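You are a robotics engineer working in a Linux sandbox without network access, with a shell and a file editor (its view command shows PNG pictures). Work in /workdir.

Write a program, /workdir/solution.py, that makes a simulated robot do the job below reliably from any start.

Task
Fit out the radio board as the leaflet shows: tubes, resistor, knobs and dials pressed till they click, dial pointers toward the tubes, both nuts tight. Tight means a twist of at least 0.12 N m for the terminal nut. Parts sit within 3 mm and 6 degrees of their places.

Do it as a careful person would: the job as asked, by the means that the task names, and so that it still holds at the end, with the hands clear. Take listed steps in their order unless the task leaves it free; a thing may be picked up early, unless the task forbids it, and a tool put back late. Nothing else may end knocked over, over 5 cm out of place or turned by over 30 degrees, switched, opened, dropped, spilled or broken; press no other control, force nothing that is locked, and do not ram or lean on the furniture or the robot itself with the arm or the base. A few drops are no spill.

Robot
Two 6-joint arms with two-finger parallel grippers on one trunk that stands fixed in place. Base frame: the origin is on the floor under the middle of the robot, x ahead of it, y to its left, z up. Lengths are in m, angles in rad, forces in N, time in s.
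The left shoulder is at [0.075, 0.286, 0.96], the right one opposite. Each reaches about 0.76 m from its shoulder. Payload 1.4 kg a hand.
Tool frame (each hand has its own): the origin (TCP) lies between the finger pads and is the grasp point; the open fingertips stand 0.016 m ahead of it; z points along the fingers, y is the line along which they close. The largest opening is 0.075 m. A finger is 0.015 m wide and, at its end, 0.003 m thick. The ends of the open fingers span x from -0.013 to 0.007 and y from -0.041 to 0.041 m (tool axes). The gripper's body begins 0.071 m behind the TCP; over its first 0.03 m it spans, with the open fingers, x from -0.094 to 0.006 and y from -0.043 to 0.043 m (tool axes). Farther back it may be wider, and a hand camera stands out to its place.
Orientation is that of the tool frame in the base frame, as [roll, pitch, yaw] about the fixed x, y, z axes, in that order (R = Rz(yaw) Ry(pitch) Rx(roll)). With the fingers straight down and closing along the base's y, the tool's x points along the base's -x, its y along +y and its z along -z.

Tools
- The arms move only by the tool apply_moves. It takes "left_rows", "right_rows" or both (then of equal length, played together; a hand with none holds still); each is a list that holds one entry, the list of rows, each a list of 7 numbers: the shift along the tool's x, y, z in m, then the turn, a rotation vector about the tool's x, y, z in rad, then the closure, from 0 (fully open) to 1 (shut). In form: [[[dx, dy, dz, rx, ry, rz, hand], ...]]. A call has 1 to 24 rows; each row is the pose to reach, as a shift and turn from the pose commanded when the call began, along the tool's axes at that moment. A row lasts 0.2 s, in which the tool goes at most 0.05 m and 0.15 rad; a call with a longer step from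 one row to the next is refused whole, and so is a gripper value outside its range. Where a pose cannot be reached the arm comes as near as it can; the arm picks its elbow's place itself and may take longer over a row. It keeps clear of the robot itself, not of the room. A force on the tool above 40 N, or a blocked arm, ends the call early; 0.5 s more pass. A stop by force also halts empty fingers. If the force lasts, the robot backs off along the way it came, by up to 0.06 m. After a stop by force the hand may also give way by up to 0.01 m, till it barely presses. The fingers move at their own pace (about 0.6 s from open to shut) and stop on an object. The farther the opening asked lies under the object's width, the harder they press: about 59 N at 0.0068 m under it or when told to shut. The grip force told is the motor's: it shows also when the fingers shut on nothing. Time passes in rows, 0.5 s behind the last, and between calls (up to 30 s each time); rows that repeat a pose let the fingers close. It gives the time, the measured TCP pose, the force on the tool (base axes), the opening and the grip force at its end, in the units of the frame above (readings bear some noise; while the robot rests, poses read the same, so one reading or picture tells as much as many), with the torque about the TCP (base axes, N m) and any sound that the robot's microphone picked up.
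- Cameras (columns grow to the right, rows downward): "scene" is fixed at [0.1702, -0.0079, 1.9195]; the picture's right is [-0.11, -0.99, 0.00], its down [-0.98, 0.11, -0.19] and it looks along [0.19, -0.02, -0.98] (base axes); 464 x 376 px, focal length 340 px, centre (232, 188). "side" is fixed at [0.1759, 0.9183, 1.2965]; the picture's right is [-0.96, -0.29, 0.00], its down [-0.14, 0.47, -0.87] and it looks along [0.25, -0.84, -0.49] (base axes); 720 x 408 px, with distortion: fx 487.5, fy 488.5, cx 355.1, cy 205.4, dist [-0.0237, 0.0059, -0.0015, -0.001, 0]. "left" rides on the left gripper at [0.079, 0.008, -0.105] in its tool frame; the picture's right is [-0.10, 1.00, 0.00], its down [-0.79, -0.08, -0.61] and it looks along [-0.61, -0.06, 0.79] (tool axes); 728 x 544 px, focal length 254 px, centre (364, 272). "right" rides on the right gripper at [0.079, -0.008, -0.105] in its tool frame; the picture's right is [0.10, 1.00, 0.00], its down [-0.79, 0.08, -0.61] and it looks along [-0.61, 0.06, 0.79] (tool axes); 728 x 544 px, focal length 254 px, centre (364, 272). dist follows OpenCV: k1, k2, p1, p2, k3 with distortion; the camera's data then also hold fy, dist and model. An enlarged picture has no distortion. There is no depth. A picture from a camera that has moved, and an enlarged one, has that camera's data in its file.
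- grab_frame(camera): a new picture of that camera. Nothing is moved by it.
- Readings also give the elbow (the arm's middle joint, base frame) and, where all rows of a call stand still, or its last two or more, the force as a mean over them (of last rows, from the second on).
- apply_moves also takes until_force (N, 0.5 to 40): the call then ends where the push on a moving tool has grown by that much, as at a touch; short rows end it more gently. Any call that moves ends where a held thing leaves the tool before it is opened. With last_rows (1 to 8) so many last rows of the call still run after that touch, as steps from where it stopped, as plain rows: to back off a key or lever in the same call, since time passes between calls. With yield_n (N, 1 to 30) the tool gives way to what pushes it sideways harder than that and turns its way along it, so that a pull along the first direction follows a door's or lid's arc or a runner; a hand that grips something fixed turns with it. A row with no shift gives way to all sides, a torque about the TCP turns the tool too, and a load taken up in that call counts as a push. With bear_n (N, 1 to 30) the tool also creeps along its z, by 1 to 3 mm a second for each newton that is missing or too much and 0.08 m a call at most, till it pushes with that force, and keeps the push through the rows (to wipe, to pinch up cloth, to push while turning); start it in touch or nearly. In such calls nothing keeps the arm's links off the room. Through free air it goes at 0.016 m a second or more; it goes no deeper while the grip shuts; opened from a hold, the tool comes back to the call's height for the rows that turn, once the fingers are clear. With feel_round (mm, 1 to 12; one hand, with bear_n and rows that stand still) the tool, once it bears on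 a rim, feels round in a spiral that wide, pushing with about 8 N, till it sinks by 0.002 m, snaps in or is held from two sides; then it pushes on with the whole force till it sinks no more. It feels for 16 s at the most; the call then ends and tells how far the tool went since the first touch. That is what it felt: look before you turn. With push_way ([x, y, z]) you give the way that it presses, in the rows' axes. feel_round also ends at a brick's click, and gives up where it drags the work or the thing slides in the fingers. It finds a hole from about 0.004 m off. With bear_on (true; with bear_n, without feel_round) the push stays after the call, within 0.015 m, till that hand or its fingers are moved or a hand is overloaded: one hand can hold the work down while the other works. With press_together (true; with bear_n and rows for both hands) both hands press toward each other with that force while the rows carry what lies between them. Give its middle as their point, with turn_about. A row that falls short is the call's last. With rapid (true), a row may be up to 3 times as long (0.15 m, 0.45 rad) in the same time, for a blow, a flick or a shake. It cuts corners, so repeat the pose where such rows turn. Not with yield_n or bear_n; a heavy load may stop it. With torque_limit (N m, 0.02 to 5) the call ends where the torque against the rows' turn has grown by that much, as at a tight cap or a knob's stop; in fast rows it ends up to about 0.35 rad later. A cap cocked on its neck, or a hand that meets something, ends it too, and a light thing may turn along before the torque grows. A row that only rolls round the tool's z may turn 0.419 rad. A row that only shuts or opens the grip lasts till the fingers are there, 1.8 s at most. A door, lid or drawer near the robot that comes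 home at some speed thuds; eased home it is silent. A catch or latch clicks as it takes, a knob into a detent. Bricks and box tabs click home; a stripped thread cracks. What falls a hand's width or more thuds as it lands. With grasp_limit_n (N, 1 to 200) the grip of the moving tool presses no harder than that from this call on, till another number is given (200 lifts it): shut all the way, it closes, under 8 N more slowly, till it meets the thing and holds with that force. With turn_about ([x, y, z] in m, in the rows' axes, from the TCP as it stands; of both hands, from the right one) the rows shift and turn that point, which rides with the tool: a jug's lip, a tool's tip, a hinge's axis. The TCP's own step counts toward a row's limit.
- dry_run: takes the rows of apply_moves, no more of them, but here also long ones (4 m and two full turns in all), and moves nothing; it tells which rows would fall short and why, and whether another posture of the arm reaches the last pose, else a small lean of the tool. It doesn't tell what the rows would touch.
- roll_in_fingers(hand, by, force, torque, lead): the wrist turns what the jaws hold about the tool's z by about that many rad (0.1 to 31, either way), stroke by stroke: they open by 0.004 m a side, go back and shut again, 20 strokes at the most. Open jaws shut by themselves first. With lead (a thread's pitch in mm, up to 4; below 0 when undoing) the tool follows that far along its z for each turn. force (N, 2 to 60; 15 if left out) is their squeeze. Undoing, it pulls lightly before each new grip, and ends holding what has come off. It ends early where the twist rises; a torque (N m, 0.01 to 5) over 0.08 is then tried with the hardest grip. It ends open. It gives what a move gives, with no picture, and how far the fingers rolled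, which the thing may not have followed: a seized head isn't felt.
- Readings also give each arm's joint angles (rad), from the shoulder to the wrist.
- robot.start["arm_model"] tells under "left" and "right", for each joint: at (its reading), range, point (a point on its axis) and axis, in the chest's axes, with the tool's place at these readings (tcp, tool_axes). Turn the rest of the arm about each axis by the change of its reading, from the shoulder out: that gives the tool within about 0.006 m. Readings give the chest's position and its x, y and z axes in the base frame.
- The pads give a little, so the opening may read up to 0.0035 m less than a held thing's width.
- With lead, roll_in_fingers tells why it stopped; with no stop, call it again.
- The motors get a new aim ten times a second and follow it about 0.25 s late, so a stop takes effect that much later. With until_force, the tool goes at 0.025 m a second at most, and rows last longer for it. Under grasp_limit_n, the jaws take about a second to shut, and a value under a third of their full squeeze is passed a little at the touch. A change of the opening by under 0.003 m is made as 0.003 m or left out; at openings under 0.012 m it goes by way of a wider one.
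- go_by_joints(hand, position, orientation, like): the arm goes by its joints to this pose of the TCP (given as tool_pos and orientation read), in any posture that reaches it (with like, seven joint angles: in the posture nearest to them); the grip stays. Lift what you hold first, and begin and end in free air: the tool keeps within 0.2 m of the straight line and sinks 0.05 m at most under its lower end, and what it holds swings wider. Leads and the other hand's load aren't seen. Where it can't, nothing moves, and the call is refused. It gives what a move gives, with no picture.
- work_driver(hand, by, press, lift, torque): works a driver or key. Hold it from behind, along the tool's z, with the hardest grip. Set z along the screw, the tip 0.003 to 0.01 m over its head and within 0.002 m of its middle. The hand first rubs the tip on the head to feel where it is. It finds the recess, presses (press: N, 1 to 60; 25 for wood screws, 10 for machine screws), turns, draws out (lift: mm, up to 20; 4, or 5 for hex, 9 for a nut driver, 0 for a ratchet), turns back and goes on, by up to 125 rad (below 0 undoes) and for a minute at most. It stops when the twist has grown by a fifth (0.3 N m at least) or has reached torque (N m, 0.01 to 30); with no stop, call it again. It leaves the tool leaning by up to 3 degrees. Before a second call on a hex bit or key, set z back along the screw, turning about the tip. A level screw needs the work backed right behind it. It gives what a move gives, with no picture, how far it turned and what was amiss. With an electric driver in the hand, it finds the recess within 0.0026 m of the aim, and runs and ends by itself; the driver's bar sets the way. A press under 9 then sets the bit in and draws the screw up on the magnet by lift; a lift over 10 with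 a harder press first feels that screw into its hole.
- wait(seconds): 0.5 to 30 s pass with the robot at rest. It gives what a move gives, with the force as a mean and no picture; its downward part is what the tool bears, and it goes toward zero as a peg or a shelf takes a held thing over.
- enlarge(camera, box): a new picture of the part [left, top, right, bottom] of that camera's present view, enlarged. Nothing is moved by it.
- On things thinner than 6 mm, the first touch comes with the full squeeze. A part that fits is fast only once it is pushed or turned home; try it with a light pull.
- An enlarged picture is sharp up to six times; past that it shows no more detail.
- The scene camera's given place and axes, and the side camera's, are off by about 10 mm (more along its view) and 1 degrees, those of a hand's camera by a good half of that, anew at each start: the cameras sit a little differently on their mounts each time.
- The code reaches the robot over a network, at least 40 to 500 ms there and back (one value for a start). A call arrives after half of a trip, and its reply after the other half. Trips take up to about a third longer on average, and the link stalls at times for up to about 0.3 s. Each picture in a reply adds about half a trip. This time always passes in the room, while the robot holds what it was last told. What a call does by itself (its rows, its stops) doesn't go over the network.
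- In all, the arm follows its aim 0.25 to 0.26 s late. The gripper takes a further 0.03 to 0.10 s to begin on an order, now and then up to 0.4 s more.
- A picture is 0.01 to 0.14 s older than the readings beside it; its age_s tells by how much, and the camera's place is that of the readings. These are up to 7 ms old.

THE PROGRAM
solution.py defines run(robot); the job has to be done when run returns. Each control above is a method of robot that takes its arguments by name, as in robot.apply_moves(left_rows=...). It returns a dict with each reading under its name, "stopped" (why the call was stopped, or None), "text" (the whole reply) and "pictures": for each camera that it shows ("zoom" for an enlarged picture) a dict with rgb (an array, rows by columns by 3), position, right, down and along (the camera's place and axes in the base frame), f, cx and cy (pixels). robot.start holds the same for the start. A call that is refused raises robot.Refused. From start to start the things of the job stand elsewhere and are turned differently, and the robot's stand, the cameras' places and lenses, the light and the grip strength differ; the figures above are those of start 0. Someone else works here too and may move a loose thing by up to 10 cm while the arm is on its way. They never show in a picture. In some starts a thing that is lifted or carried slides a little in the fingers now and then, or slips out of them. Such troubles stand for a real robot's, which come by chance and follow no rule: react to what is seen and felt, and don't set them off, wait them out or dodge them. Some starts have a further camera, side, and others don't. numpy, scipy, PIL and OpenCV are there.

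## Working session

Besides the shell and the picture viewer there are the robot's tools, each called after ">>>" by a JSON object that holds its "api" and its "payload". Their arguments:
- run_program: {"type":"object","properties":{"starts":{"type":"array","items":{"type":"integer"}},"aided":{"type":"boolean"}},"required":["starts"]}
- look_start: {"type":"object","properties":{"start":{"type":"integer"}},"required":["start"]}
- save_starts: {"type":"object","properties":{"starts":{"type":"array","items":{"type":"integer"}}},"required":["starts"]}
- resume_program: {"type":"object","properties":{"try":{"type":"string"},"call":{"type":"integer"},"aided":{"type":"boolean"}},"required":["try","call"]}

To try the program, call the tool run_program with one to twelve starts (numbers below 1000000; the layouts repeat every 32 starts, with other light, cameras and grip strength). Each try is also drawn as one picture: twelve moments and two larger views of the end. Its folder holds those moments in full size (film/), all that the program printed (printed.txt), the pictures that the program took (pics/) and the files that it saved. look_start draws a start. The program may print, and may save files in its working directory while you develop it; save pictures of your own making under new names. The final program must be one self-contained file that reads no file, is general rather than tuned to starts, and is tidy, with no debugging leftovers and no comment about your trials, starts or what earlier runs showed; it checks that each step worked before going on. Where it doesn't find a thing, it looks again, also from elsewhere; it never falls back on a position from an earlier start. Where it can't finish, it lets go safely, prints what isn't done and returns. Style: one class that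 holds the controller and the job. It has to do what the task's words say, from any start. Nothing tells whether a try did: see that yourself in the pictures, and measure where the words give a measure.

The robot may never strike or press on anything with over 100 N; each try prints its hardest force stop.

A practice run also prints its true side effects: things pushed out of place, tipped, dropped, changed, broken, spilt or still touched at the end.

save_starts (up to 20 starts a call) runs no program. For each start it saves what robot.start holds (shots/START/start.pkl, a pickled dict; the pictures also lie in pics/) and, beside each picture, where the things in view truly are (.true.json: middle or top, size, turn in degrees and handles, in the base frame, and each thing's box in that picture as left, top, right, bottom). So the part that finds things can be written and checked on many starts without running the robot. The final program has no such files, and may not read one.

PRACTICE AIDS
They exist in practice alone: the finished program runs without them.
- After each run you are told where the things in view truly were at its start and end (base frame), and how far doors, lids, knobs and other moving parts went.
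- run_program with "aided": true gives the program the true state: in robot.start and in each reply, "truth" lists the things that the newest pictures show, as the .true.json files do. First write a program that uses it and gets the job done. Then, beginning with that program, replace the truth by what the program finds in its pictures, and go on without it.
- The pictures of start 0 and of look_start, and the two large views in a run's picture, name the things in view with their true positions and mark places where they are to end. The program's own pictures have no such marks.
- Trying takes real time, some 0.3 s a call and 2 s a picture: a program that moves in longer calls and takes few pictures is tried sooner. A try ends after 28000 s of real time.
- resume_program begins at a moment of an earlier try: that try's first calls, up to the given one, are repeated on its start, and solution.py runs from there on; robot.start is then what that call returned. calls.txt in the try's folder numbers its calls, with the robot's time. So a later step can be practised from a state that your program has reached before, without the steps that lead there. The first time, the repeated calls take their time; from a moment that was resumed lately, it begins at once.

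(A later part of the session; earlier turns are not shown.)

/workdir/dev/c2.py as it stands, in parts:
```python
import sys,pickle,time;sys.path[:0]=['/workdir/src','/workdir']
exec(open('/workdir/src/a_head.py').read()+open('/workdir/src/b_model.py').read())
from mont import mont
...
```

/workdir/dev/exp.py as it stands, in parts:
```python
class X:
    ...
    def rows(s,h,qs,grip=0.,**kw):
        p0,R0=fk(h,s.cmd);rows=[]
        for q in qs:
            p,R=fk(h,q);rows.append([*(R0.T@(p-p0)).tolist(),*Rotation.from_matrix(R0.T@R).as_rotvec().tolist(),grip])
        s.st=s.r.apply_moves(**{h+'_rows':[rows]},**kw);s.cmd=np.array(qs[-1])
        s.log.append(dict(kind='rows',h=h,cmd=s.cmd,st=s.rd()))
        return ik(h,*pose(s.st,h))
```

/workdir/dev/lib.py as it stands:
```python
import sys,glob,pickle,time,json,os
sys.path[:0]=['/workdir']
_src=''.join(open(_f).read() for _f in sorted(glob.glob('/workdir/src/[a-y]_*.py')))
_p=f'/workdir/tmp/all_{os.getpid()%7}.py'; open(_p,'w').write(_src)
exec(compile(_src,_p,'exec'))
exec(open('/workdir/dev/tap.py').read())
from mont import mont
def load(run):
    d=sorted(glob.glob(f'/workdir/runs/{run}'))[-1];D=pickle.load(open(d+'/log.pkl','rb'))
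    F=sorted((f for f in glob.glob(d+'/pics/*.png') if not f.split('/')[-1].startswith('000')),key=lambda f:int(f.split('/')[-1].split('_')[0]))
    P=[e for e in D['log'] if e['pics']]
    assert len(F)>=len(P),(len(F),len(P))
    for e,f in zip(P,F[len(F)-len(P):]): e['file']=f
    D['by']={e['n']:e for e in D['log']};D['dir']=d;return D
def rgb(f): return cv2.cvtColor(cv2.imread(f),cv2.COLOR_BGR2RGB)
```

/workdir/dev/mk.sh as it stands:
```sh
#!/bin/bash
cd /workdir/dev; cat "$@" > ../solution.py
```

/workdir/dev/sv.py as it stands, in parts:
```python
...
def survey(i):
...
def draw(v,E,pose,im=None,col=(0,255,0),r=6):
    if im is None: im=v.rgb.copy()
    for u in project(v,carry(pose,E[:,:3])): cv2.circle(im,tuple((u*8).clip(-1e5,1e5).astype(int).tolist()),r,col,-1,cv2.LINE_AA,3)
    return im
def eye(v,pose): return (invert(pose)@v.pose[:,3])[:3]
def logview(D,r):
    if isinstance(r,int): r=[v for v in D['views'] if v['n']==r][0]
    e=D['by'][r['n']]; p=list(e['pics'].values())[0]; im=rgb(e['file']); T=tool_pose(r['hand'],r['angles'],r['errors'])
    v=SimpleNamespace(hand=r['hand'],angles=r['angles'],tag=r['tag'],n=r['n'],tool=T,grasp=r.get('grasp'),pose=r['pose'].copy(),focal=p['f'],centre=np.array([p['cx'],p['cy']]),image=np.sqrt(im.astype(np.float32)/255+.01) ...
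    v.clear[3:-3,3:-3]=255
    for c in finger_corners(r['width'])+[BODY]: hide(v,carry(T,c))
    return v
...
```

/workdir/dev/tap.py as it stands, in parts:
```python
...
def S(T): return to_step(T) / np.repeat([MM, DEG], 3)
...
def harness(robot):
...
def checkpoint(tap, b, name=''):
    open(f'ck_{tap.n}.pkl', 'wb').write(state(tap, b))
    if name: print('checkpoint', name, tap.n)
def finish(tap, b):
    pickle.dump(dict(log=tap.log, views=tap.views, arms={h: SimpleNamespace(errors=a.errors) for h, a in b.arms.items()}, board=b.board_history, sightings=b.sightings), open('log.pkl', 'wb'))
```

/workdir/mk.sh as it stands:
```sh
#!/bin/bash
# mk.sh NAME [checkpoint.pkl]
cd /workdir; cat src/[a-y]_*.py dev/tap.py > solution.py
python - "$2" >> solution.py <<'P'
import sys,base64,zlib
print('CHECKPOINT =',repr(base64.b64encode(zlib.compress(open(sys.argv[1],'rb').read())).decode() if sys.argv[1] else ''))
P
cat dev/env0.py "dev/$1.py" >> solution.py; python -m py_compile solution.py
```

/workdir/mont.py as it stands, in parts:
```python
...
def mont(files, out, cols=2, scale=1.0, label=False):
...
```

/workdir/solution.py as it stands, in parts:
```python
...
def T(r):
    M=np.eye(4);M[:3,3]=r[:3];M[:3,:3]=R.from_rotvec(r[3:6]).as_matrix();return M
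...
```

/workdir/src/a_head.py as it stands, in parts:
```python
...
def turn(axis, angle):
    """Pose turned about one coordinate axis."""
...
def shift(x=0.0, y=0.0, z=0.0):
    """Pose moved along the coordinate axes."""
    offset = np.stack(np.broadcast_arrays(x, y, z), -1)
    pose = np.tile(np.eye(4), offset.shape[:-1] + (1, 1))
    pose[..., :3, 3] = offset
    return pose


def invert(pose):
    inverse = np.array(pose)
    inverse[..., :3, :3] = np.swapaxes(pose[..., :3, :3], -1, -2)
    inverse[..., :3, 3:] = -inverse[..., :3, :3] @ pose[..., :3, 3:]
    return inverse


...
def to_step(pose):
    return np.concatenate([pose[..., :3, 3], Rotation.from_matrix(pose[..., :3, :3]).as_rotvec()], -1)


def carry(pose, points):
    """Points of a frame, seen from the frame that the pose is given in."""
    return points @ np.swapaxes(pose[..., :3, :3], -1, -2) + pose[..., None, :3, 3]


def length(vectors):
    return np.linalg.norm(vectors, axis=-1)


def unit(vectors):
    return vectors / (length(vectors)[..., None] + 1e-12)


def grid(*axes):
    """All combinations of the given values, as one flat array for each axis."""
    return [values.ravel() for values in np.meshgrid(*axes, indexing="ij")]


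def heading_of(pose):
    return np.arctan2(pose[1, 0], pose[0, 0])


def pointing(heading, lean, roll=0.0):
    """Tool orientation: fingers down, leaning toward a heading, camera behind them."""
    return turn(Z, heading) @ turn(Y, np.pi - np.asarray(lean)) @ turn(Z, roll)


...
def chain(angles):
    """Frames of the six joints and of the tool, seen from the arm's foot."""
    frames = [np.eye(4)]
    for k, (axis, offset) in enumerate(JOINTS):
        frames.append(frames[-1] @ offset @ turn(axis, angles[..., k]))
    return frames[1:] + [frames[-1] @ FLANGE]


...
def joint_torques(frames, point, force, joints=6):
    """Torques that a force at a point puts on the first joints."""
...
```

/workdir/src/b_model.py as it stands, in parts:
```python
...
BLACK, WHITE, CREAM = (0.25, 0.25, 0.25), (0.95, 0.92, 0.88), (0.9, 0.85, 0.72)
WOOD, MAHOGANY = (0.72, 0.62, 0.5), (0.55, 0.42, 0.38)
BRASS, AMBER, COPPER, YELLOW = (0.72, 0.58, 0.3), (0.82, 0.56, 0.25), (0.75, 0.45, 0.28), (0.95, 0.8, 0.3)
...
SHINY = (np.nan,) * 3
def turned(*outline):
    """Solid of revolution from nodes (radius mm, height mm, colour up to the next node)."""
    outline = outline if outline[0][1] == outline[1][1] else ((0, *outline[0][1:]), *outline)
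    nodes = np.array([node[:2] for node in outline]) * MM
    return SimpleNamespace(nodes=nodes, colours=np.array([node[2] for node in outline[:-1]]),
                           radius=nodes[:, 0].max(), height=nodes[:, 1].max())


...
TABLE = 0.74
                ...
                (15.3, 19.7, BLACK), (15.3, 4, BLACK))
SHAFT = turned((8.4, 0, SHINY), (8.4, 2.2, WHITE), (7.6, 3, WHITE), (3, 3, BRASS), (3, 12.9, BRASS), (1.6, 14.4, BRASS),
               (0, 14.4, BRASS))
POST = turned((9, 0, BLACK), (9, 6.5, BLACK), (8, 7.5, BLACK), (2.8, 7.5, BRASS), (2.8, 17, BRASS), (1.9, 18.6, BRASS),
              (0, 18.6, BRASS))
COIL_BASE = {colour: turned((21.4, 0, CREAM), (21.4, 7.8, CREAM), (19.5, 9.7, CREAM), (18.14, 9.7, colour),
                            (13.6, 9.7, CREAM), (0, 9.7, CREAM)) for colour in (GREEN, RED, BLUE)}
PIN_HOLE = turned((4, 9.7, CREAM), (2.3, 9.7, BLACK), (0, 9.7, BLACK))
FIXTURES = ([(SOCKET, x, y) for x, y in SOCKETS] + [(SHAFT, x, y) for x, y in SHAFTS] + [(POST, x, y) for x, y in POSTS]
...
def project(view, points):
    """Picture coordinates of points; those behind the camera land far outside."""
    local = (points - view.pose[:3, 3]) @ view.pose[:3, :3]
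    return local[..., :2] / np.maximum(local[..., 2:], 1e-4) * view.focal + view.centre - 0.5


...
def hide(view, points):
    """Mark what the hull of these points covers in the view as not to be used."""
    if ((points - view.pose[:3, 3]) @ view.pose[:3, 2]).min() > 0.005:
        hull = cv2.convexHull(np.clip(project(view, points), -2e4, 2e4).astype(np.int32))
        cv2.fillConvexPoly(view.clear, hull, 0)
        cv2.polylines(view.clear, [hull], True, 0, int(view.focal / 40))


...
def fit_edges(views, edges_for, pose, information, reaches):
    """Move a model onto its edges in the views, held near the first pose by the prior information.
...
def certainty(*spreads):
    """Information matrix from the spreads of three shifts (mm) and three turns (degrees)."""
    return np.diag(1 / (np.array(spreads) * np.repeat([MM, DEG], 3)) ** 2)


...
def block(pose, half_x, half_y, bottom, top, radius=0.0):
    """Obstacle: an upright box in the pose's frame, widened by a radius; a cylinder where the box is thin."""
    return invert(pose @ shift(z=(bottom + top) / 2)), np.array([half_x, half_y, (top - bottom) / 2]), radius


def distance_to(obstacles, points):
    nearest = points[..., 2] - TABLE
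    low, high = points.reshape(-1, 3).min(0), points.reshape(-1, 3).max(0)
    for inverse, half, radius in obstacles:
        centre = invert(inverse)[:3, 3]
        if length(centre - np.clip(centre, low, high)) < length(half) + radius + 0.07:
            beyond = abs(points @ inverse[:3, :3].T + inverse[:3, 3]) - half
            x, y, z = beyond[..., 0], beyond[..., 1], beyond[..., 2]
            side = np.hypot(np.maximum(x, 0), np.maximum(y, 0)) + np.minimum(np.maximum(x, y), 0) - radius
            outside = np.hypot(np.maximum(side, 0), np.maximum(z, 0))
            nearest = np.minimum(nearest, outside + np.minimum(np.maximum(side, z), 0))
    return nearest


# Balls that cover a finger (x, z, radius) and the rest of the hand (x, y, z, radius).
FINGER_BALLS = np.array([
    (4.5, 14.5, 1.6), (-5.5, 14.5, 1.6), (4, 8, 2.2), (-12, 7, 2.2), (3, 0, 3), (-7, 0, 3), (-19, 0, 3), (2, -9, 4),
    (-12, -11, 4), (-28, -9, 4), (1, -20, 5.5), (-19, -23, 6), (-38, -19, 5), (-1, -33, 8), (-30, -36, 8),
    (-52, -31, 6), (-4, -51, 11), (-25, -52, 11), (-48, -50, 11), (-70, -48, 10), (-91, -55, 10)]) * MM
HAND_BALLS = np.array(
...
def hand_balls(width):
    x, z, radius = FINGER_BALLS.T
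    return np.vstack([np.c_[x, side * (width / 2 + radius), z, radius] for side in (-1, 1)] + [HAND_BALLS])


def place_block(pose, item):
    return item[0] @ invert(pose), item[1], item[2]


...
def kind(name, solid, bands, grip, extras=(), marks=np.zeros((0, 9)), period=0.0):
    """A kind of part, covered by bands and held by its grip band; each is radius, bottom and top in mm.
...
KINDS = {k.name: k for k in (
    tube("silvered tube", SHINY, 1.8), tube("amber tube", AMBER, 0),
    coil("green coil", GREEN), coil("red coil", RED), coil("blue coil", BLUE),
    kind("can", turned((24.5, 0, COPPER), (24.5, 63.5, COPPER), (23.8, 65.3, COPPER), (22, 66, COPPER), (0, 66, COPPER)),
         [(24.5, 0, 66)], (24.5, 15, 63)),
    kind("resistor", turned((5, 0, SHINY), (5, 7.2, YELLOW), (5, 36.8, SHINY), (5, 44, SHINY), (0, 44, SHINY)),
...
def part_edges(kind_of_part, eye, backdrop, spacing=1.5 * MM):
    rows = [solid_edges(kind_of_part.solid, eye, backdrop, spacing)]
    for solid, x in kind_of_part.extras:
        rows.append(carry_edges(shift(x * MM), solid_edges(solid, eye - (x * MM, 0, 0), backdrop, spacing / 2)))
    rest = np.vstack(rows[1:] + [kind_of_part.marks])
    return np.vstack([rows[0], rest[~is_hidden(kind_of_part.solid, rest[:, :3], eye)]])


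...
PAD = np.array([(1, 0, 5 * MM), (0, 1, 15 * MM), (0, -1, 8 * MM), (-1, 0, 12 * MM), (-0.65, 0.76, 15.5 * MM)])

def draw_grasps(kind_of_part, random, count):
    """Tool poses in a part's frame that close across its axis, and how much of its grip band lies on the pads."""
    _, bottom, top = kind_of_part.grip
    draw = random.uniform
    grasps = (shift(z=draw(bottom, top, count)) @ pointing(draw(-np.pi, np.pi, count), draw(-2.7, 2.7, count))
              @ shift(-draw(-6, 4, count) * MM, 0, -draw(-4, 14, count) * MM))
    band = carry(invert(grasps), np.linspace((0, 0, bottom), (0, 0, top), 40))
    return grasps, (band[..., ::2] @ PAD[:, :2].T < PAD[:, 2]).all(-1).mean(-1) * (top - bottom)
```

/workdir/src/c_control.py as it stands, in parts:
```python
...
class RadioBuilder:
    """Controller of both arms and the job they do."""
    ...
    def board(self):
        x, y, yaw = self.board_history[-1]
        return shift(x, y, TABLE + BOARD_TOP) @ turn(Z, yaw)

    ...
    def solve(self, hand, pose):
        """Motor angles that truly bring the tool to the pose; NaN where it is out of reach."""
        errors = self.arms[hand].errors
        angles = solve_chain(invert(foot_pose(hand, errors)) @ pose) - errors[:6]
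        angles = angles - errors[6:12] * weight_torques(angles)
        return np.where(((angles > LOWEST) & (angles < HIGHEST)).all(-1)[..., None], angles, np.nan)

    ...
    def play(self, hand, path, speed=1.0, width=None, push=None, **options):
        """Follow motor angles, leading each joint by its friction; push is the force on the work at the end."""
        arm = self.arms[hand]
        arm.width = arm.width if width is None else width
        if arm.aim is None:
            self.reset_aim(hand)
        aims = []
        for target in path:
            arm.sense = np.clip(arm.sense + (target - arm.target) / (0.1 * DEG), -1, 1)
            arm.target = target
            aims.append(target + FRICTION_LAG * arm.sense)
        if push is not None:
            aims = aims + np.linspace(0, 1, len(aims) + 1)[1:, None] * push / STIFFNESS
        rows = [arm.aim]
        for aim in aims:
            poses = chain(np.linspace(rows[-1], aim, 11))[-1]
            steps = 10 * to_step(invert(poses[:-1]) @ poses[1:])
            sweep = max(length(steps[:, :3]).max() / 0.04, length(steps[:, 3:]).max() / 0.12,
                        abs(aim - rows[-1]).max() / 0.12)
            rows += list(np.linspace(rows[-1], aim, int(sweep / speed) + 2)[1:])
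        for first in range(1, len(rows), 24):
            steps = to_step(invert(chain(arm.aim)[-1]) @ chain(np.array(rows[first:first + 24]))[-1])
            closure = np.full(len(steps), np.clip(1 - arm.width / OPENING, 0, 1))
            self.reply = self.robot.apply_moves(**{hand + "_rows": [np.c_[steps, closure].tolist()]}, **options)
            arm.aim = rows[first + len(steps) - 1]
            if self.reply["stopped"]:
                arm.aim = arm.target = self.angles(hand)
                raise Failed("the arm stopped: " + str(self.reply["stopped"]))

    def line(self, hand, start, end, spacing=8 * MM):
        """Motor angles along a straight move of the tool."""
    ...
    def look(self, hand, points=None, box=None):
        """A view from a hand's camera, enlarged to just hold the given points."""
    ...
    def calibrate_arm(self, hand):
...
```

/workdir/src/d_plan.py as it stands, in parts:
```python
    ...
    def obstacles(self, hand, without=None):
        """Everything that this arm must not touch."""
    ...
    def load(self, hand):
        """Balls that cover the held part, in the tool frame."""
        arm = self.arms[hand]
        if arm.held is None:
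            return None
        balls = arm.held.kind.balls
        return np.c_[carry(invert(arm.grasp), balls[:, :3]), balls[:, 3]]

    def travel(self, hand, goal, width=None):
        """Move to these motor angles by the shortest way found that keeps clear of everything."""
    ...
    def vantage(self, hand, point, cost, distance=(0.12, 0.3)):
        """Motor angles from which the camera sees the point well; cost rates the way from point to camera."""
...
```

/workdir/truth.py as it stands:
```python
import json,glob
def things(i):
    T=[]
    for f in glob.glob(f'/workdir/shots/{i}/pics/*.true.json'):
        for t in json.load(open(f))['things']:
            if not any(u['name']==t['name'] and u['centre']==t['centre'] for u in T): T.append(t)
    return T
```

View /workdir/tmp/m1.png

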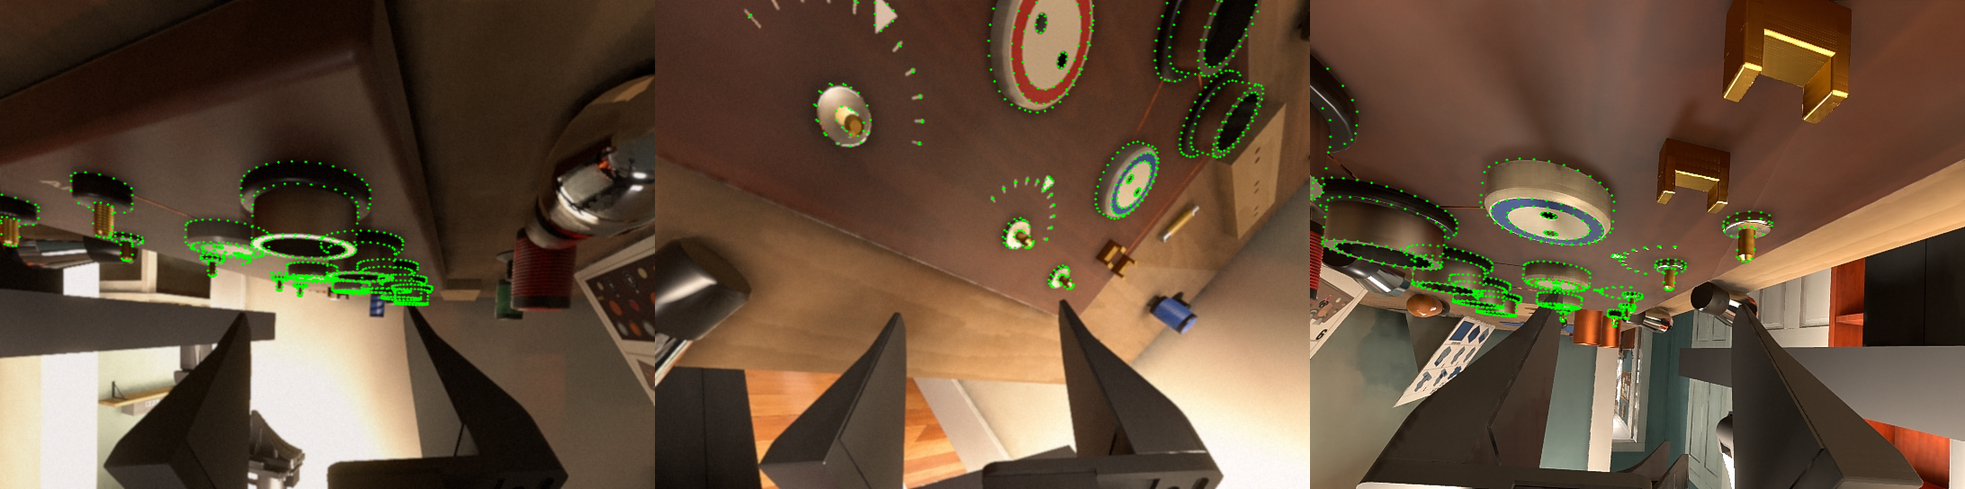

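```bash
cd /workdir; python - <<'E'
s=open('src/b_model.py').read()
s=s.replace("turned((21.4, 0, CREAM), (21.4, 7.8, CREAM), (19.5, 9.7, CREAM), (18.14, 9.7, colour),\n                            (13.6, 9.7, CREAM)","turned((20.7, 0, CREAM), (20.8, 7.5, CREAM), (19.2, 9.7, CREAM), (18.2, 9.7, colour),\n                            (13.5, 9.7, CREAM)")
s=s.replace("(2.3, 9.7, BLACK)","(2.5, 9.7, BLACK)").replace("turned((8.4, 0, SHINY), (8.4, 2.2, WHITE), (7.6, 3, WHITE), (3, 3, BRASS), (3, 12.9, BRASS), (1.6, 14.4, BRASS),","turned((8.3, 0, SHINY), (8.3, 2.6, WHITE), (7.8, 3.3, WHITE), (3, 3.3, BRASS), (3, 12.9, BRASS), (1.7, 14.4, BRASS),")
s=s.replace("turned((9, 0, BLACK), (9, 6.5, BLACK)","turned((8.9, 0, BLACK), (8.9, 6.5, BLACK)")
old=s[s.index("def distance_to("):s.index("# Balls that cover a finger")]
new='''def distance_to(obstacles, points):
    """Distance from each point to the table or the nearest obstacle; those far from it are left out."""
    flat = points.reshape(-1, 3)
    columns, nearest = np.ascontiguousarray(flat.T, np.float32), flat[:, 2] - TABLE
    for inverse, half, radius in obstacles:
        centre = -inverse[:3, 3] @ inverse[:3, :3]
        reach = half @ abs(inverse[:3, :3]) + radius + 0.05
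        near = np.flatnonzero(columns[2] < np.float32(centre[2] + reach[2]))
        for axis in (Y, X):
            near = near[abs(columns[axis, near] - centre[axis]) < reach[axis]]
        if len(near):
            x, y, z = abs(inverse[:3, :3] @ columns[:, near] + inverse[:3, 3:]) - half[:, None]
            side = np.hypot(np.maximum(x, 0), np.maximum(y, 0)) + np.minimum(np.maximum(x, y), 0) - radius
            outside = np.hypot(np.maximum(side, 0), np.maximum(z, 0))
            nearest[near] = np.minimum(nearest[near], outside + np.minimum(np.maximum(side, z), 0))
    return nearest.reshape(points.shape[:-1])


'''
s=s.replace(old,new)
old=s[s.index("def draw_grasps("):]
new='''def to_grasps(kind_of_part, values):
    """Tool poses in a part's frame that close across its axis, and how much of its grip band lies on the pads.

    Values run from 0 to 1: the height in the band, the heading, the lean and the place on the pad.
    """
    _, bottom, top = kind_of_part.grip
    height, heading, lean, x, z = np.moveaxis(values, -1, 0)
    grasps = (shift(z=bottom + height * (top - bottom)) @ pointing(2 * np.pi * heading, 5.4 * lean - 2.7)
              @ shift((6 - 10 * x) * MM, 0, (4 - 18 * z) * MM))
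    band = carry(invert(grasps), np.linspace((0, 0, bottom), (0, 0, top), 24))
    return grasps, (band[..., ::2] @ PAD[:, :2].T < PAD[:, 2]).all(-1).mean(-1) * (top - bottom)


def jaws(kind_of_part, gap):
    """Opening that leaves this gap on each side of a part."""
    return min(2 * (kind_of_part.grip[0] + gap), OPENING)


def corners_of(kind_of_part, pose, margin=0.0):
    reach = kind_of_part.radius + margin
    return carry(pose, np.array(grid((-reach, reach), (-reach, reach), (-margin, kind_of_part.height + margin))).T)


def fit_part(views, kind_of_part, pose, information, reaches, backdrop=SHINY):
    return fit_edges(views, lambda eye: part_edges(kind_of_part, eye, np.array(backdrop)), pose, information, reaches)


def reframe(information, pose):
    """Information about moves in an outer frame, restated for moves of a frame at this pose in it."""
    rotation = pose[:3, :3]
    change = np.block([[rotation, np.cross(pose[:3, 3], rotation.T).T], [np.zeros((3, 3)), rotation]])
    return change.T @ information @ change


def resting(kind_of_part, pose, across, up, tilt, yaw):
    """Prior for a part on a level top, from spreads (mm, degrees) about its middle in the room's axes."""
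    middle = (pose @ (0, 0, kind_of_part.height / 2, 1))[:3]
    return reframe(certainty(across, across, up, tilt, tilt, yaw), shift(*-middle) @ pose)
'''
s=s.replace(old,new)
open('src/b_model.py','w').write(s)
s=open('src/c_control.py').read()
s=s.replace('''            rows += list(np.linspace(rows[-1], aim, int(sweep / speed) + 2)[1:])
''','''            share = np.linspace(0, 1, int(1.3 * sweep / speed) + 2)[1:, None]
            eased = (share + share ** 2 * (3 - 2 * share) * 2) / 3 if sweep > 1 else share
            rows += list(rows[-1] + (aim - rows[-1]) * eased)
''')
s=s.replace('''            arm.aim = rows[first + len(steps) - 1]
''','''            arm.aim = rows[first + len(steps) - 1]
''')
open('src/c_control.py','w').write(s)
E
cat >> src/d_plan.py <<'E'

    # Choosing grasps

    def rate_poses(self, hand, tools, obstacles, width, load=None):
        """Cost of having the tool at these poses: small where there is room and the joints are free."""
        angles, costs = self.solve(hand, tools), np.full(len(tools), np.inf)
        reached = ~np.isnan(angles).any(1)
        if reached.any():
            centres, radii = self.balls(hand, angles[reached], width, load)
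            needed = 0.4 * MM + 0.05 * length(centres - tools[reached, None, :3, 3])
            spare = (distance_to(obstacles, centres) - radii - needed) / (2 * MM + needed)
            slack = np.minimum(angles - LOWEST, HIGHEST - angles)[reached]
            crowding = np.sqrt((np.exp(-2 * np.maximum(spare, 0))).sum(1))
            costs[reached] = np.where(spare.min(1) > 0, crowding + np.exp(-slack / 0.12).sum(1), np.inf)
        return costs

    def rate_grasps(self, hand, part, poses, grasps, headroom):
        """Cost of taking the part from these poses or leaving it there, with so much room above them."""
        tools = poses @ grasps
        costs = np.where(tools[:, 2, 2] < -0.3, 0.0, np.inf)
        others = self.obstacles(hand, without=part)
        stages = ((tools, jaws(part.kind, GAP), 1.0), (tools @ shift(z=-BACK_OFF), jaws(part.kind, GAP), 0.2),
                  (tools @ shift(z=-BACK_OFF / 2), jaws(part.kind, GAP), 0.2),
                  (shift(z=headroom) @ tools, jaws(part.kind, 0), 0.2))
        for stage, width, weight in stages:
            alive = np.isfinite(costs)
            costs[alive] += weight * self.rate_poses(hand, stage[alive], others, width)
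        return costs

    def holds(self, hand, part, pose, headroom):
        """Grasps that this hand can take on the part at the pose, with their costs."""
        values, found = self.random.random((30000, 5)), []
        for _ in range(3):
            grasps, contact = to_grasps(part.kind, values)
            wanted = min(13 * MM, 0.9 * np.ptp(part.kind.grip[1:]))
            costs = np.where(contact > 0.3 * wanted, 2.5 * np.maximum(1 - contact / wanted, 0), np.inf)
            alive = np.flatnonzero(np.isfinite(costs) & ((pose @ grasps)[:, 2, 2] < -0.3))
            alive = alive[~np.isnan(self.solve(hand, pose @ grasps[alive])).any(1)][:2500]
            balls = hand_balls(jaws(part.kind, GAP))
            own = distance_to([place_block(shift(z=2), item) for item in part.kind.blocks],
                              carry(shift(z=2) @ grasps[alive], balls[:, :3])) - balls[:, 3]
            alive = alive[own.min(1) > 1.5 * MM]
            costs = costs[alive] + self.rate_grasps(hand, part, pose, grasps[alive], headroom)
            good = np.isfinite(costs)
            found.append((grasps[alive][good], costs[good]))
            if good.sum() > 500 or not good.any():
                break
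            values = self.random.choice(values[alive][good], 6000) + self.random.normal(size=(6000, 5)) * (
                0.15, 0.02, 0.015, 0.15, 0.15)
            values = np.where(np.arange(5) == 1, values % 1, np.clip(values, 0, 1))
        return tuple(np.concatenate(column) for column in zip(*found))

    def best_at(self, hand, part, holds, poses, headroom, count, extra=None):
        """For each pose, the best of these holds there: its cost in all, the grasp and the part's turn."""
        grasps, costs = holds
        if not len(costs):
            return np.full(len(poses), np.inf), poses, poses
        odds = np.exp(-(costs - costs.min()) / 1.5)
        chosen = self.random.choice(len(costs), len(poses) * count, p=odds / odds.sum())
        spins, period = self.random.uniform(0, 2 * np.pi, len(chosen)), part.kind.period
        spun = np.repeat(poses, count, 0) @ turn(Z, period * np.round(spins / period) if period else spins)
        totals = costs[chosen] + self.rate_grasps(hand, part, spun, grasps[chosen], headroom)
        totals += extra(spun @ grasps[chosen]) if extra else 0
        best = totals.reshape(-1, count).argmin(1) + count * np.arange(len(poses))
        return totals[best], grasps[chosen][best], spun[best]
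E
cat > src/e_handle.py <<'E'

    # Handling

    def grip(self, hand, width, **options):
        self.play(hand, [self.arms[hand].target], width=width, **options)
        return self.reply[hand + "_width"]

    def glide(self, hand, pose, spacing=8 * MM, **options):
        """Move the tool straight to a pose."""
        self.play(hand, self.line(hand, self.tool(hand, self.arms[hand].target), pose, spacing), **options)

    def see_part(self, hand, part):
        """Find the part closely where it is thought to be."""
        view = self.look(hand, corners_of(part.kind, part.pose, 8 * MM))
        upright = part.pose[2, 2] > 0.7
        prior = resting(part.kind, part.pose, 6, 2.5, 0.5 if upright else 2, 15)
        return view, fit_part([view], part.kind, part.pose, prior, (6, 4, 3, 2, 1.5, 1, 0.7), WOOD)

    def pick(self, hand, part, grasp):
        arm = self.arms[hand]
        self.travel(hand, self.solve(hand, part.pose @ grasp @ shift(z=-BACK_OFF)), jaws(part.kind, GAP))
        for back in (BACK_OFF / 3, 0):
            view, fit = self.see_part(hand, part)
            print(' see', S(invert(part.pose) @ fit.pose), round(fit.share, 2))
            tool = part.pose @ grasp
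            part.pose = settle_spin(part.kind, fit.pose, part.pose)
            self.glide(hand, part.pose @ grasp @ shift(z=-back))
        width = self.grip(hand, 0)
        arm.held, arm.grasp, part.pose = part, grasp, None
        self.glide(hand, shift(z=0.03) @ self.tool(hand, arm.target))
        return width

    def see_held(self, hand):
        """Measure how the part sits in the fingers."""
        arm = self.arms[hand]
        expected = self.tool(hand) @ invert(arm.grasp)
        view = self.look(hand, corners_of(arm.held.kind, expected, 5 * MM))
        tool = self.tool(hand, view.angles)
        prior = reframe(certainty(2, 1.5, 2, 0.7, 3, 0.7), invert(arm.grasp))
        fit = fit_part([view], arm.held.kind, tool @ invert(arm.grasp), prior, (3, 2, 1.5, 1, 0.7, 0.5))
        grasp = invert(fit.pose) @ tool
        print(' held', S(invert(arm.grasp) @ grasp), round(fit.share, 2))
        arm.grasp = grasp
        return view, fit

    def see_board(self, hand, around):
        """The board's pose as this arm sees it now, from the fixtures near a point."""
        arm = self.arms[hand]
        view = self.look(hand, around + np.array(grid((-0.06, 0.06), (-0.06, 0.06), (0,))).T)
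        for part in self.parts:
            pose = self.tool(hand, view.angles) @ invert(arm.grasp) if part is arm.held else part.pose
            if pose is not None:
                for item in part.kind.blocks:
                    hide(view, block_points(place_block(pose, item)))
        fit = fit_edges([view], board_edges, self.board, certainty(3, 3, 2, 0.4, 0.4, 0.5), (4, 3, 2, 1.5, 1, 0.7, 0.5))
        return view, fit
E
cat >> src/b_model.py <<'E'


def block_points(item):
    """Points whose hull is a round obstacle."""
    inverse, half, radius = item
    angle, z = grid(np.arange(12) * np.pi / 6, (-half[2], half[2]))
    return carry(invert(inverse), np.c_[radius * np.cos(angle), radius * np.sin(angle), z])


def settle_spin(kind_of_part, pose, like):
    """The same pose, with a round part spun about its axis to be most like another."""
    return pose if kind_of_part.period else pose @ turn(Z, -heading_of(invert(like) @ pose))


GAP, BACK_OFF = 6 * MM, 45 * MM
E
cat > dev/env0.py <<'E'
def lie(x, y, deg, h=45, z=18, tilt=86):
    return shift(x, y, TABLE + z * MM) @ turn(Z, deg * DEG) @ turn(Y, tilt * DEG) @ shift(z=-h * MM)
def env0(b):
    b.parts = []
    def add(k, T): b.parts.append(SimpleNamespace(kind=KINDS[k], pose=T, fitted=False))
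    for x, y, d in ((.594, .052, 90), (.3, .214, 170), (.46, .475, -62), (.262, .037, 175)): add('silvered tube', lie(x, y, d))
    add('amber tube', lie(.666, .358, -83))
    for k, x, y, yaw in (('green coil', .608, -.25, -116), ('red coil', .596, -.031, 5), ('blue coil', .399, -.43, -20), ('can', .334, .409, 0), ('can', .39, .277, 0), ('dial', .605, -.143, 125), ('dial', .413, -.508, 104),
                    ('knob', .67, -.329, 0), ('knob', .29, -.475, 0), ('nut', .725, -.327, 0), ('nut', .66, -.52, 0)):
        add(k, shift(x, y, TABLE) @ turn(Z, yaw * DEG))
    add('resistor', lie(.464, -.313, -12, 22, 5, 90))
    b.surroundings = [block(shift(.66, -.02, TABLE) @ turn(Y, 30 * DEG) @ shift(.01), .012, .215, 0, .3), block(shift(.5, -1.1), 1, .5, 0, 2),
                      block(shift(-.1, 0), .26, .5, 0, .885), block(shift(.508, .288), .065, .1, TABLE, TABLE + .014), block(shift(.55, -.383), .028, .095, TABLE, TABLE + .01)]
def describe(T):
    z = T[:3, 2]; return 'lean %.0f toward %.0f, cam side %.0f, closing tilt %.0f' % (np.arccos(-z[2]) / DEG, np.arctan2(z[1], z[0]) / DEG, np.arcsin(-T[2, 0]) / DEG, np.arcsin(T[2, 1]) / DEG)
E
python - <<'E'
exec(open('/workdir/dev/sv.py').read()); exec(open('/workdir/dev/env0.py').read())
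D=load('015_start0')
class R: start=D['log'][34]['reply']; Refused=Exception
b=RadioBuilder(R); b.board_history=D['board']; env0(b)
for h in SIDE: b.arms[h].errors=D['arms'][h].errors
V=survey(0)[1]
for k,p in enumerate(b.parts):
    vs=[v for v in V if 0<min(project(v,p.pose[:3,3])) and (project(v,p.pose[:3,3])<(728,400)).all() and length(eye(v,p.pose))<.4]
    f=fit_part(vs,p.kind,p.pose,resting(p.kind,p.pose,8,2,1,15),(9,7,5,4,3,2,1.5),WOOD); z=f.pose[:3,2]
    print(k,p.kind.name,len(vs),round(f.share,2),(f.pose@(0,0,p.kind.height/2,1))[:3]*1000,round(np.arctan2(z[1],z[0])/DEG), round(np.arccos(z[2])/DEG))
seats={'tube':shift(-.14,.064,.004),'coil':shift(0,0,.003),'can':shift(-.105),'dial':shift(.05,-.062,.003),'knob':shift(.113,-.07,.003),'nut':shift(-.168,-.066,.0075),'resistor':shift(.1597,-.0358,.0125)@turn(Y,np.pi/2)@shift(z=-.022)}
for k,p in enumerate(b.parts):
  for h in SIDE:
    t=time.time(); H=b.holds(h,p,p.pose,.03); t1=time.time()
    if not len(H[1]): continue
    c,g,s=b.best_at(h,p,H,(b.board@seats[p.kind.name.split()[-1]])[None],.03,4000)
    print(k,p.kind.name,h,len(H[1]),H[1].min().round(2),c,'|',describe(p.pose@g[0]),'|',describe(s[0]@g[0]),round(t1-t,1),round(time.time()-t1,1))
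E
```

```text
0 silvered tube 6 0.37 [594.46  55.03 753.59] 83 90
1 silvered tube 5 0.34 [295.69 215.91 751.26] 161 86
2 silvered tube 1 0.43 [457.44 479.49 754.17] -58 84
3 silvered tube 6 0.34 [255.18  36.55 754.32] 158 84
4 amber tube 1 0.52 [667.58 363.45 752.26] -82 85
5 green coil 2 0.46 [ 600.94 -251.81  773.46] 50 1
6 red coil 5 0.41 [592.82 -29.23 767.21] 176 1
7 blue coil 4 0.42 [ 396.57 -428.4   771.23] 95 1
8 can 2 0.5 [330.32 412.64 767.11] -163 1
9 can 4 0.38 [385.38 280.43 770.48] -128 3
10 dial 6 0.33 [ 601.67 -141.05  749.43] 7 1
11 dial 2 0.45 [ 411.14 -506.56  753.7 ] -55 1
12 knob 1 0.92 [ 666.99 -327.79  750.25] 34 0
13 knob 2 0.64 [ 286.79 -472.37  753.57] 129 0Traceback (most recent call last):
  File "<stdin>", line 9, in <module>
  File "/workdir/tmp/all_1.py", line 541, in fit_part
    return fit_edges(views, lambda eye: part_edges(kind_of_part, eye, np.array(backdrop)), pose, information, reaches)
  File "/workdir/tmp/all_1.py", line 321, in fit_edges
    found = np.vstack([find_edges(view, edges_for((invert(pose) @ view.pose[:, 3])[:3]), pose, reach * MM)
                       for view in views])
    return _nx.concatenate(arrs, 0, dtype=dtype, casting=casting)
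           ~~~~~~~~~~~~~~~^^^^^^^^^^^^^^^^^^^^^^^^^^^^^^^^^^^^^^^
ValueError: need at least one array to concatenate
```

```bash
cd /workdir; sed -i 's/((.594, .052, 90), (.3, .214, 170), (.46, .475, -62), (.262, .037, 175))/((.594, .052, 85), (.3, .214, 163), (.46, .475, -58), (.262, .037, 160))/' dev/env0.py; cat >> dev/env0.py <<'E'
SEATS = {'tube': shift(-.14, .064, .004), 'coil': shift(0, 0, .003), 'can': shift(-.105), 'dial': shift(.05, -.062, .003), 'knob': shift(.113, -.07, .003), 'nut': shift(-.168, -.066, .0075), 'resistor': shift(.1597, -.0358, .0125) @ turn(Y, np.pi / 2) @ shift(z=-.022)}
E
python - <<'E'
exec(open('/workdir/dev/sv.py').read()); exec(open('/workdir/dev/env0.py').read())
D=load('015_start0')
class R: start=D['log'][34]['reply']; Refused=Exception
b=RadioBuilder(R); b.board_history=D['board']; env0(b)
for h in SIDE: b.arms[h].errors=D['arms'][h].errors
for k,p in enumerate(b.parts):
  for h in SIDE:
    t=time.time(); H=b.holds(h,p,p.pose,.03); t1=time.time()
    if not len(H[1]): continue
    c,g,s=b.best_at(h,p,H,(b.board@SEATS[p.kind.name.split()[-1]])[None],.03,4000)
    print(k,p.kind.name,h,len(H[1]),H[1].min().round(2),c,'|',describe(p.pose@g[0]),'|',describe(s[0]@g[0]),round(t1-t,1),round(time.time()-t1,1))
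E
```

```text
0 silvered tube left 1716 0.33 [0.49] | lean 42 toward -88, cam side 41, closing tilt 7 | lean 45 toward -103, cam side -45, closing tilt 0 0.4 0.0
0 silvered tube right 1056 0.9 [inf] | lean 51 toward 71, cam side 47, closing tilt -15 | lean 135 toward 160, cam side 45, closing tilt 0 0.3 0.0
1 silvered tube left 1634 0.15 [inf] | lean 12 toward -142, cam side -7, closing tilt -10 | lean 93 toward 52, cam side -87, closing tilt 0 0.3 0.0
1 silvered tube right 531 1.4 [inf] | lean 37 toward 109, cam side 19, closing tilt -30 | lean 107 toward 162, cam side 73, closing tilt 0 0.3 0.0
2 silvered tube left 2243 0.08 [0.37] | lean 24 toward 113, cam side -24, closing tilt 4 | lean 62 toward -91, cam side 62, closing tilt 0 0.3 0.0
3 silvered tube left 1273 0.37 [inf] | lean 15 toward 159, cam side -15, closing tilt 0 | lean 101 toward 122, cam side -79, closing tilt 0 0.3 0.0
3 silvered tube right 1201 0.37 [inf] | lean 21 toward 150, cam side -20, closing tilt 4 | lean 106 toward -85, cam side -74, closing tilt 0 0.3 0.0
4 amber tube left 1445 0.48 [1.8] | lean 36 toward 47, cam side -18, closing tilt 30 | lean 65 toward -41, cam side 65, closing tilt 0 0.3 0.0
5 green coil right 1228 0.0 [0.] | lean 31 toward 6, cam side 31, closing tilt 0 | lean 31 toward 32, cam side 31, closing tilt 0 0.2 0.1
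6 red coil left 1767 0.12 [0.14] | lean 38 toward -11, cam side 38, closing tilt 0 | lean 38 toward -106, cam side 38, closing tilt 0 0.3 0.1
6 red coil right 2248 0.05 [0.07] | lean 37 toward -6, cam side 37, closing tilt 0 | lean 37 toward 79, cam side 37, closing tilt 0 0.3 0.1
7 blue coil right 1599 0.0 [0.] | lean 20 toward -66, cam side 20, closing tilt 0 | lean 20 toward 44, cam side 20, closing tilt 0 0.2 0.1
8 can left 1415 0.0 [0.01] | lean 13 toward -10, cam side 13, closing tilt 0 | lean 13 toward -27, cam side 13, closing tilt 0 0.2 0.1
9 can left 1460 0.0 [0.] | lean 21 toward 38, cam side 21, closing tilt 0 | lean 21 toward -33, cam side 21, closing tilt 0 0.2 0.1
9 can right 1556 0.14 [0.14] | lean 48 toward 62, cam side 48, closing tilt 0 | lean 48 toward 13, cam side 48, closing tilt 0 0.3 0.1
10 dial right 1905 0.34 [0.7] | lean 25 toward -25, cam side 25, closing tilt 0 | lean 25 toward 120, cam side 25, closing tilt 0 0.3 0.1
11 dial right 2022 0.32 [0.48] | lean 37 toward -92, cam side 37, closing tilt 0 | lean 37 toward 74, cam side 37, closing tilt 0 0.3 0.1
12 knob right 1629 0.88 [1.16] | lean 34 toward -1, cam side 34, closing tilt 0 | lean 34 toward 76, cam side 34, closing tilt 0 0.3 0.2
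13 knob right 1885 0.92 [1.16] | lean 28 toward -71, cam side 28, closing tilt 0 | lean 28 toward 78, cam side 28, closing tilt 0 0.3 0.2
14 nut right 731 1.38 [1.54] | lean 43 toward 3, cam side 43, closing tilt 0 | lean 43 toward 61, cam side 43, closing tilt 0 0.2 0.1
15 nut right 1352 0.93 [1.12] | lean 41 toward -15, cam side 41, closing tilt 0 | lean 41 toward 89, cam side 41, closing tilt 0 0.2 0.1
16 resistor right 740 1.19 [1.73] | lean 5 toward -176, cam side -5, closing tilt -1 | lean 8 toward 35, cam side -5, closing tilt 7 0.3 0.1
```

```bash
cd /workdir; cat >> src/e_handle.py <<'E'

    def align(self, hand, seat, height):
        """Bring the held part over its seat by sight; gives the board's pose as the arm has to aim for it."""
        arm = self.arms[hand]
        for _ in range(4):
            view, fit = self.see_board(hand, (self.board @ seat)[:3, 3])
            tool = self.tool(hand, view.angles)
            miss = to_step(invert(shift(z=height) @ seat) @ invert(fit.pose) @ tool @ invert(arm.grasp))
            board = self.tool(hand, arm.target) @ invert(tool) @ fit.pose
            print(' align', miss / np.repeat([MM, DEG], 3), round(fit.share, 2), round(fit.count), S(invert(self.board) @ fit.pose))
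            if length(miss[:2]) < 0.4 * MM and length(miss[3:]) < 0.7 * DEG:
                break
            self.glide(hand, board @ shift(z=height) @ seat @ arm.grasp)
        return board

    def bear(self, hand, pose, force, steps=4):
        """Aim for a pose and press down there with a force."""
        arm = self.arms[hand]
        frames = chain(self.solve(hand, pose))
        foot = (frames[-1] @ invert(arm.grasp) @ (0, 0, 0, 1))[:3] if arm.held else frames[-1][:3, 3]
        path = self.line(hand, self.tool(hand, arm.target), pose)
        self.play(hand, list(path) + [path[-1]] * steps, push=joint_torques(frames, foot, (0, 0, -force)))
E
cat >> dev/env0.py <<'E'
def other(h): return 'left' if h == 'right' else 'right'
def peek(tap, b, h, p, el=12, size=.03, az=None, dist=(.15, .4), tag='peek', back=True):
    def cost(e):
        c = 3 * abs(np.arcsin(unit(e)[:, 2]) - el * DEG) + 2 * length(e)
        return c if az is None else c + 1.5 * (1 - np.cos(np.arctan2(e[:, 1], e[:, 0]) - az * DEG))
    a = b.vantage(h, p, cost, dist)
    if a is None: print('no vantage', tag); return
    b.travel(h, a); return snap(tap, b, h, p, size, tag)
def snap(tap, b, h, p, size=.03, tag='snap'):
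    old, tap.tag = tap.tag, tag; v = b.look(h, p + np.array(grid(*[(-size, size)] * 3)).T * .7); tap.tag = old; return v
def extra_text(r):
    return [l for l in r['text'].split('\n') if not l.startswith(('time_s', 'left_', 'right_', 'chest')) and 'allow a turn' not in l]
def where(b, h, seat):
    v, f = b.see_board(h, (b.board @ seat)[:3, 3])
    return S(invert(seat) @ invert(f.pose) @ b.tool(h, v.angles) @ invert(b.arms[h].grasp))
def take(tap, b, h, k, seat, headroom, extra=None):
    p = b.parts[k]; H = b.holds(h, p, p.pose, .03); c, g, s = b.best_at(h, p, H, (b.board @ seat)[None], headroom, 5000, extra)
    print(p.kind.name, c, describe(p.pose @ g[0]), '|', describe(s[0] @ g[0]), '| part in tool', invert(g[0])[:3, 3] * 1e3)
    print('width', b.pick(h, p, g[0]), b.reply[h + '_gripper_force']); b.see_held(h)
    return invert(b.board) @ s[0]
def hover(tap, b, h, seat, height):
    b.travel(h, b.solve(h, b.board @ shift(z=height + .02) @ seat @ b.arms[h].grasp)); b.glide(h, b.board @ shift(z=height) @ seat @ b.arms[h].grasp); b.see_held(h)
    return b.align(h, seat, height)
def leave(tap, b, h, pose):
    arm = b.arms[h]; p = arm.held; b.grip(h, jaws(p.kind, GAP)); arm.held = None; p.pose = pose
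    b.glide(h, b.tool(h, arm.target) @ shift(z=-BACK_OFF))
E
cat > dev/x3.py <<'E'
def run(robot):
    tap, b = harness(robot)
    try:
        for h in SIDE: b.play(h, [PARKED], width=0.0)
        for h in SIDE:
            b.calibrate_arm(h); b.play(h, [PARKED])
        print(b.board_history)
        env0(b); checkpoint(tap, b, 'calibrated')
        h = 'left'; arm = b.arms[h]
        seat = take(tap, b, h, 2, SEATS['tube'], .025)
        checkpoint(tap, b, 'held')
        B = hover(tap, b, h, seat, .020)
        p = (b.board @ seat @ (0, 0, .03, 1))[:3]
        peek(tap, b, 'right', p, 15, .06)
        for z in (.012, .006, 0):
            b.glide(h, B @ shift(z=z) @ seat @ arm.grasp, 3 * MM); print(z, extra_text(b.reply), b.reply[h + '_wrist_force'], where(b, h, seat))
        snap(tap, b, 'right', p, .06)
        for F in (4, 8, 12, 16, 22, 0):
            b.bear(h, B @ seat @ arm.grasp, F); print(F, extra_text(b.reply), b.reply[h + '_wrist_force'], where(b, h, seat)); snap(tap, b, 'right', p, .06)
        b.see_held(h)
        leave(tap, b, h, b.board @ seat); snap(tap, b, 'right', p, .06)
    finally: finish(tap, b)
E
./mk.sh x3
```

```text
(no output)
```

>>> {"api": "run_program", "payload": {"starts": [0]}}

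```text
start 0: the program ran to its end; ended at 180 s after 90 calls; force stops 0; side effects: none; picture: runs/017_start0/film.png
truly, at the start (base frame, m): radio board middle [0.435, -0.05, 0.762], turned -90.0 degrees; green coil middle [0.608, -0.25, 0.768], turned -116.0 degrees; red coil middle [0.596, -0.031, 0.768], turned 5.0 degrees; blue coil middle [0.399, -0.43, 0.768], turned -20.0 degrees; copper shield can middle [0.334, 0.409, 0.773], turned -88.0 degrees; copper shield can middle [0.39, 0.277, 0.773], turned -152.0 degrees; silvered amplifier tube middle [0.594, 0.052, 0.758], turned -160.0 degrees; silvered amplifier tube middle [0.3, 0.214, 0.758], turned -92.0 degrees; silvered amplifier tube middle [0.46, 0.475, 0.758], turned 54.0 degrees; amber detector tube middle [0.666, 0.358, 0.758], turned 30.0 degrees; silvered amplifier tube middle [0.262, 0.037, 0.758], turned -97.0 degrees; tuning dial middle [0.605, -0.143, 0.752], turned 125.0 degrees; tuning dial middle [0.413, -0.508, 0.752], turned 104.0 degrees; rheostat knob middle [0.67, -0.329, 0.75], turned -115.0 degrees; rheostat knob middle [0.29, -0.475, 0.75], turned -32.0 degrees; terminal nut middle [0.725, -0.327, 0.746], turned -146.0 degrees
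truly, at the end (base frame, m): radio board middle [0.435, -0.05, 0.762], turned -90.0 degrees; green coil middle [0.608, -0.25, 0.768], turned -116.0 degrees; red coil middle [0.596, -0.031, 0.768], turned 5.0 degrees; blue coil middle [0.399, -0.43, 0.768], turned -20.0 degrees; copper shield can middle [0.334, 0.409, 0.773], turned -88.0 degrees; copper shield can middle [0.39, 0.277, 0.773], turned -152.0 degrees; silvered amplifier tube middle [0.594, 0.052, 0.758], turned -160.0 degrees; silvered amplifier tube middle [0.3, 0.214, 0.758], turned -92.0 degrees; silvered amplifier tube middle [0.499, 0.09, 0.815], turned 77.0 degrees; amber detector tube middle [0.666, 0.358, 0.758], turned 30.0 degrees; silvered amplifier tube middle [0.262, 0.037, 0.758], turned -97.0 degrees; tuning dial middle [0.605, -0.143, 0.752], turned 125.0 degrees; tuning dial middle [0.413, -0.508, 0.752], turned 104.0 degrees; rheostat knob middle [0.67, -0.329, 0.75], turned -115.0 degrees; rheostat knob middle [0.29, -0.475, 0.75], turned -32.0 degrees; terminal nut middle [0.725, -0.327, 0.746], turned -146.0 degrees
[array([ 0.43, -0.05, -1.57])]
checkpoint calibrated 40
silvered tube [0.68] lean 19 toward 105, cam side -18, closing tilt 6 | lean 68 toward -85, cam side 68, closing tilt 0 | part in tool [54.97  0.   34.24]
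 see [-3.44 -4.25 -6.56 -3.98  3.18  0.29] 0.3
 see [ 3.67  1.3  -1.48  3.56 -1.14 -0.05] 0.43
width 0.0365 58.3
 held [-1.2   0.91  1.46  0.06 -0.98 -0.26] 0.45
checkpoint held 48
 held [-0.65 -0.93  1.83  0.16  1.06 -0.33] 0.56
 align [-5.99  0.17 -3.74  0.21 -0.92  0.4 ] 0.32 169 [ 3.3  -2.    0.35  0.08  0.43 -0.36]
 align [ 1.78 -1.29 -2.18 -0.58 -0.2   0.33] 0.34 193 [ 3.16 -1.98  1.12  0.08  0.4  -0.38]
 align [ 0.73  1.05 -0.02  0.31  0.05 -0.29] 0.35 199 [ 1.56 -0.4   1.06  0.17  0.43 -0.13]
 align [-1.51  0.95 -0.04  0.04  0.05 -0.11] 0.35 201 [ 1.79 -0.72  0.87  0.13  0.39 -0.1 ]
0.012 [] [-0.1, 0.1, 0.1] [ 0.15 -0.58 14.19  0.16 -0.03  0.33]
0.006 [] [0.8, 0.1, 0.7] [ 0.2   0.    7.69  0.28 -0.08  0.27]
0 [] [5.0, 0.4, 0.2] [ 0.34  1.26  3.17  0.47 -0.05  0.28]
4 [] [1.9, 0.9, 5.7] [ 0.75  1.28  2.69  0.57 -0.13  0.13]
8 [] [6.3, 1.3, 7.6] [ 0.53  1.23  2.5   0.58 -0.09  0.54]
12 [] [-1.9, -1.1, 11.6] [-0.14  0.92  2.3   0.15  0.87  0.67]
16 ['heard: snap'] [2.5, -0.5, 17.7] [0.42 1.34 0.99 0.39 2.24 0.43]
22 [] [-3.0, 0.3, 21.3] [-6.35 -1.12 -5.69 -0.1   1.87  0.13]
0 [] [-2.6, -0.8, -0.7] [ 2.01  1.58  1.48  1.3   0.45 -0.45]
 held [-2.62 -0.07  7.08 -0.2  -1.33  0.52] 0.5
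```

```bash
cd /workdir; python - <<'E'
exec(open('/workdir/dev/sv.py').read())
D=load('017_start0'); V=[v for v in D['views'] if v['n']>40]
print([(v['n'],v['hand'][0],v['tag']) for v in V])
print([ {k:v for k,v in e['reply'].items() if not k.startswith(('left','right','text','chest'))} for e in D['log'] if 'heard' in e['reply']['text']])
ims=[]
for r in V[:5]+V[7:9]+[v for v in V if v['hand']=='right'][::2]+V[-2:-1]:
    v=logview(D,r); im=v.rgb.copy()
    if r['grasp'] is not None and r['hand']=='left': P=v.tool@invert(r['grasp']); im=draw(v,part_edges(KINDS['silvered tube'],eye(v,P),np.array(SHINY)),P)
    cv2.putText(im,str(r['n']),(5,25),0,.8,(0,255,0)); ims.append(im)
mont(ims[:12],'tmp/m1.png',4,.6)
E
```

```text
[(42, 'l', ''), (44, 'l', ''), (48, 'l', ''), (51, 'l', ''), (52, 'l', ''), (54, 'l', ''), (56, 'l', ''), (58, 'l', ''), (61, 'r', 'peek'), (63, 'l', ''), (65, 'l', ''), (67, 'l', ''), (68, 'r', 'snap'), (70, 'l', ''), (71, 'r', 'snap'), (73, 'l', ''), (74, 'r', 'snap'), (76, 'l', ''), (77, 'r', 'snap'), (79, 'l', ''), (80, 'r', 'snap'), (82, 'l', ''), (83, 'r', 'snap'), (85, 'l', ''), (86, 'r', 'snap'), (87, 'l', ''), (90, 'r', 'snap')]
[{'stopped': None, 'time_s': 165.6, 'heard': 'snap'}]
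```

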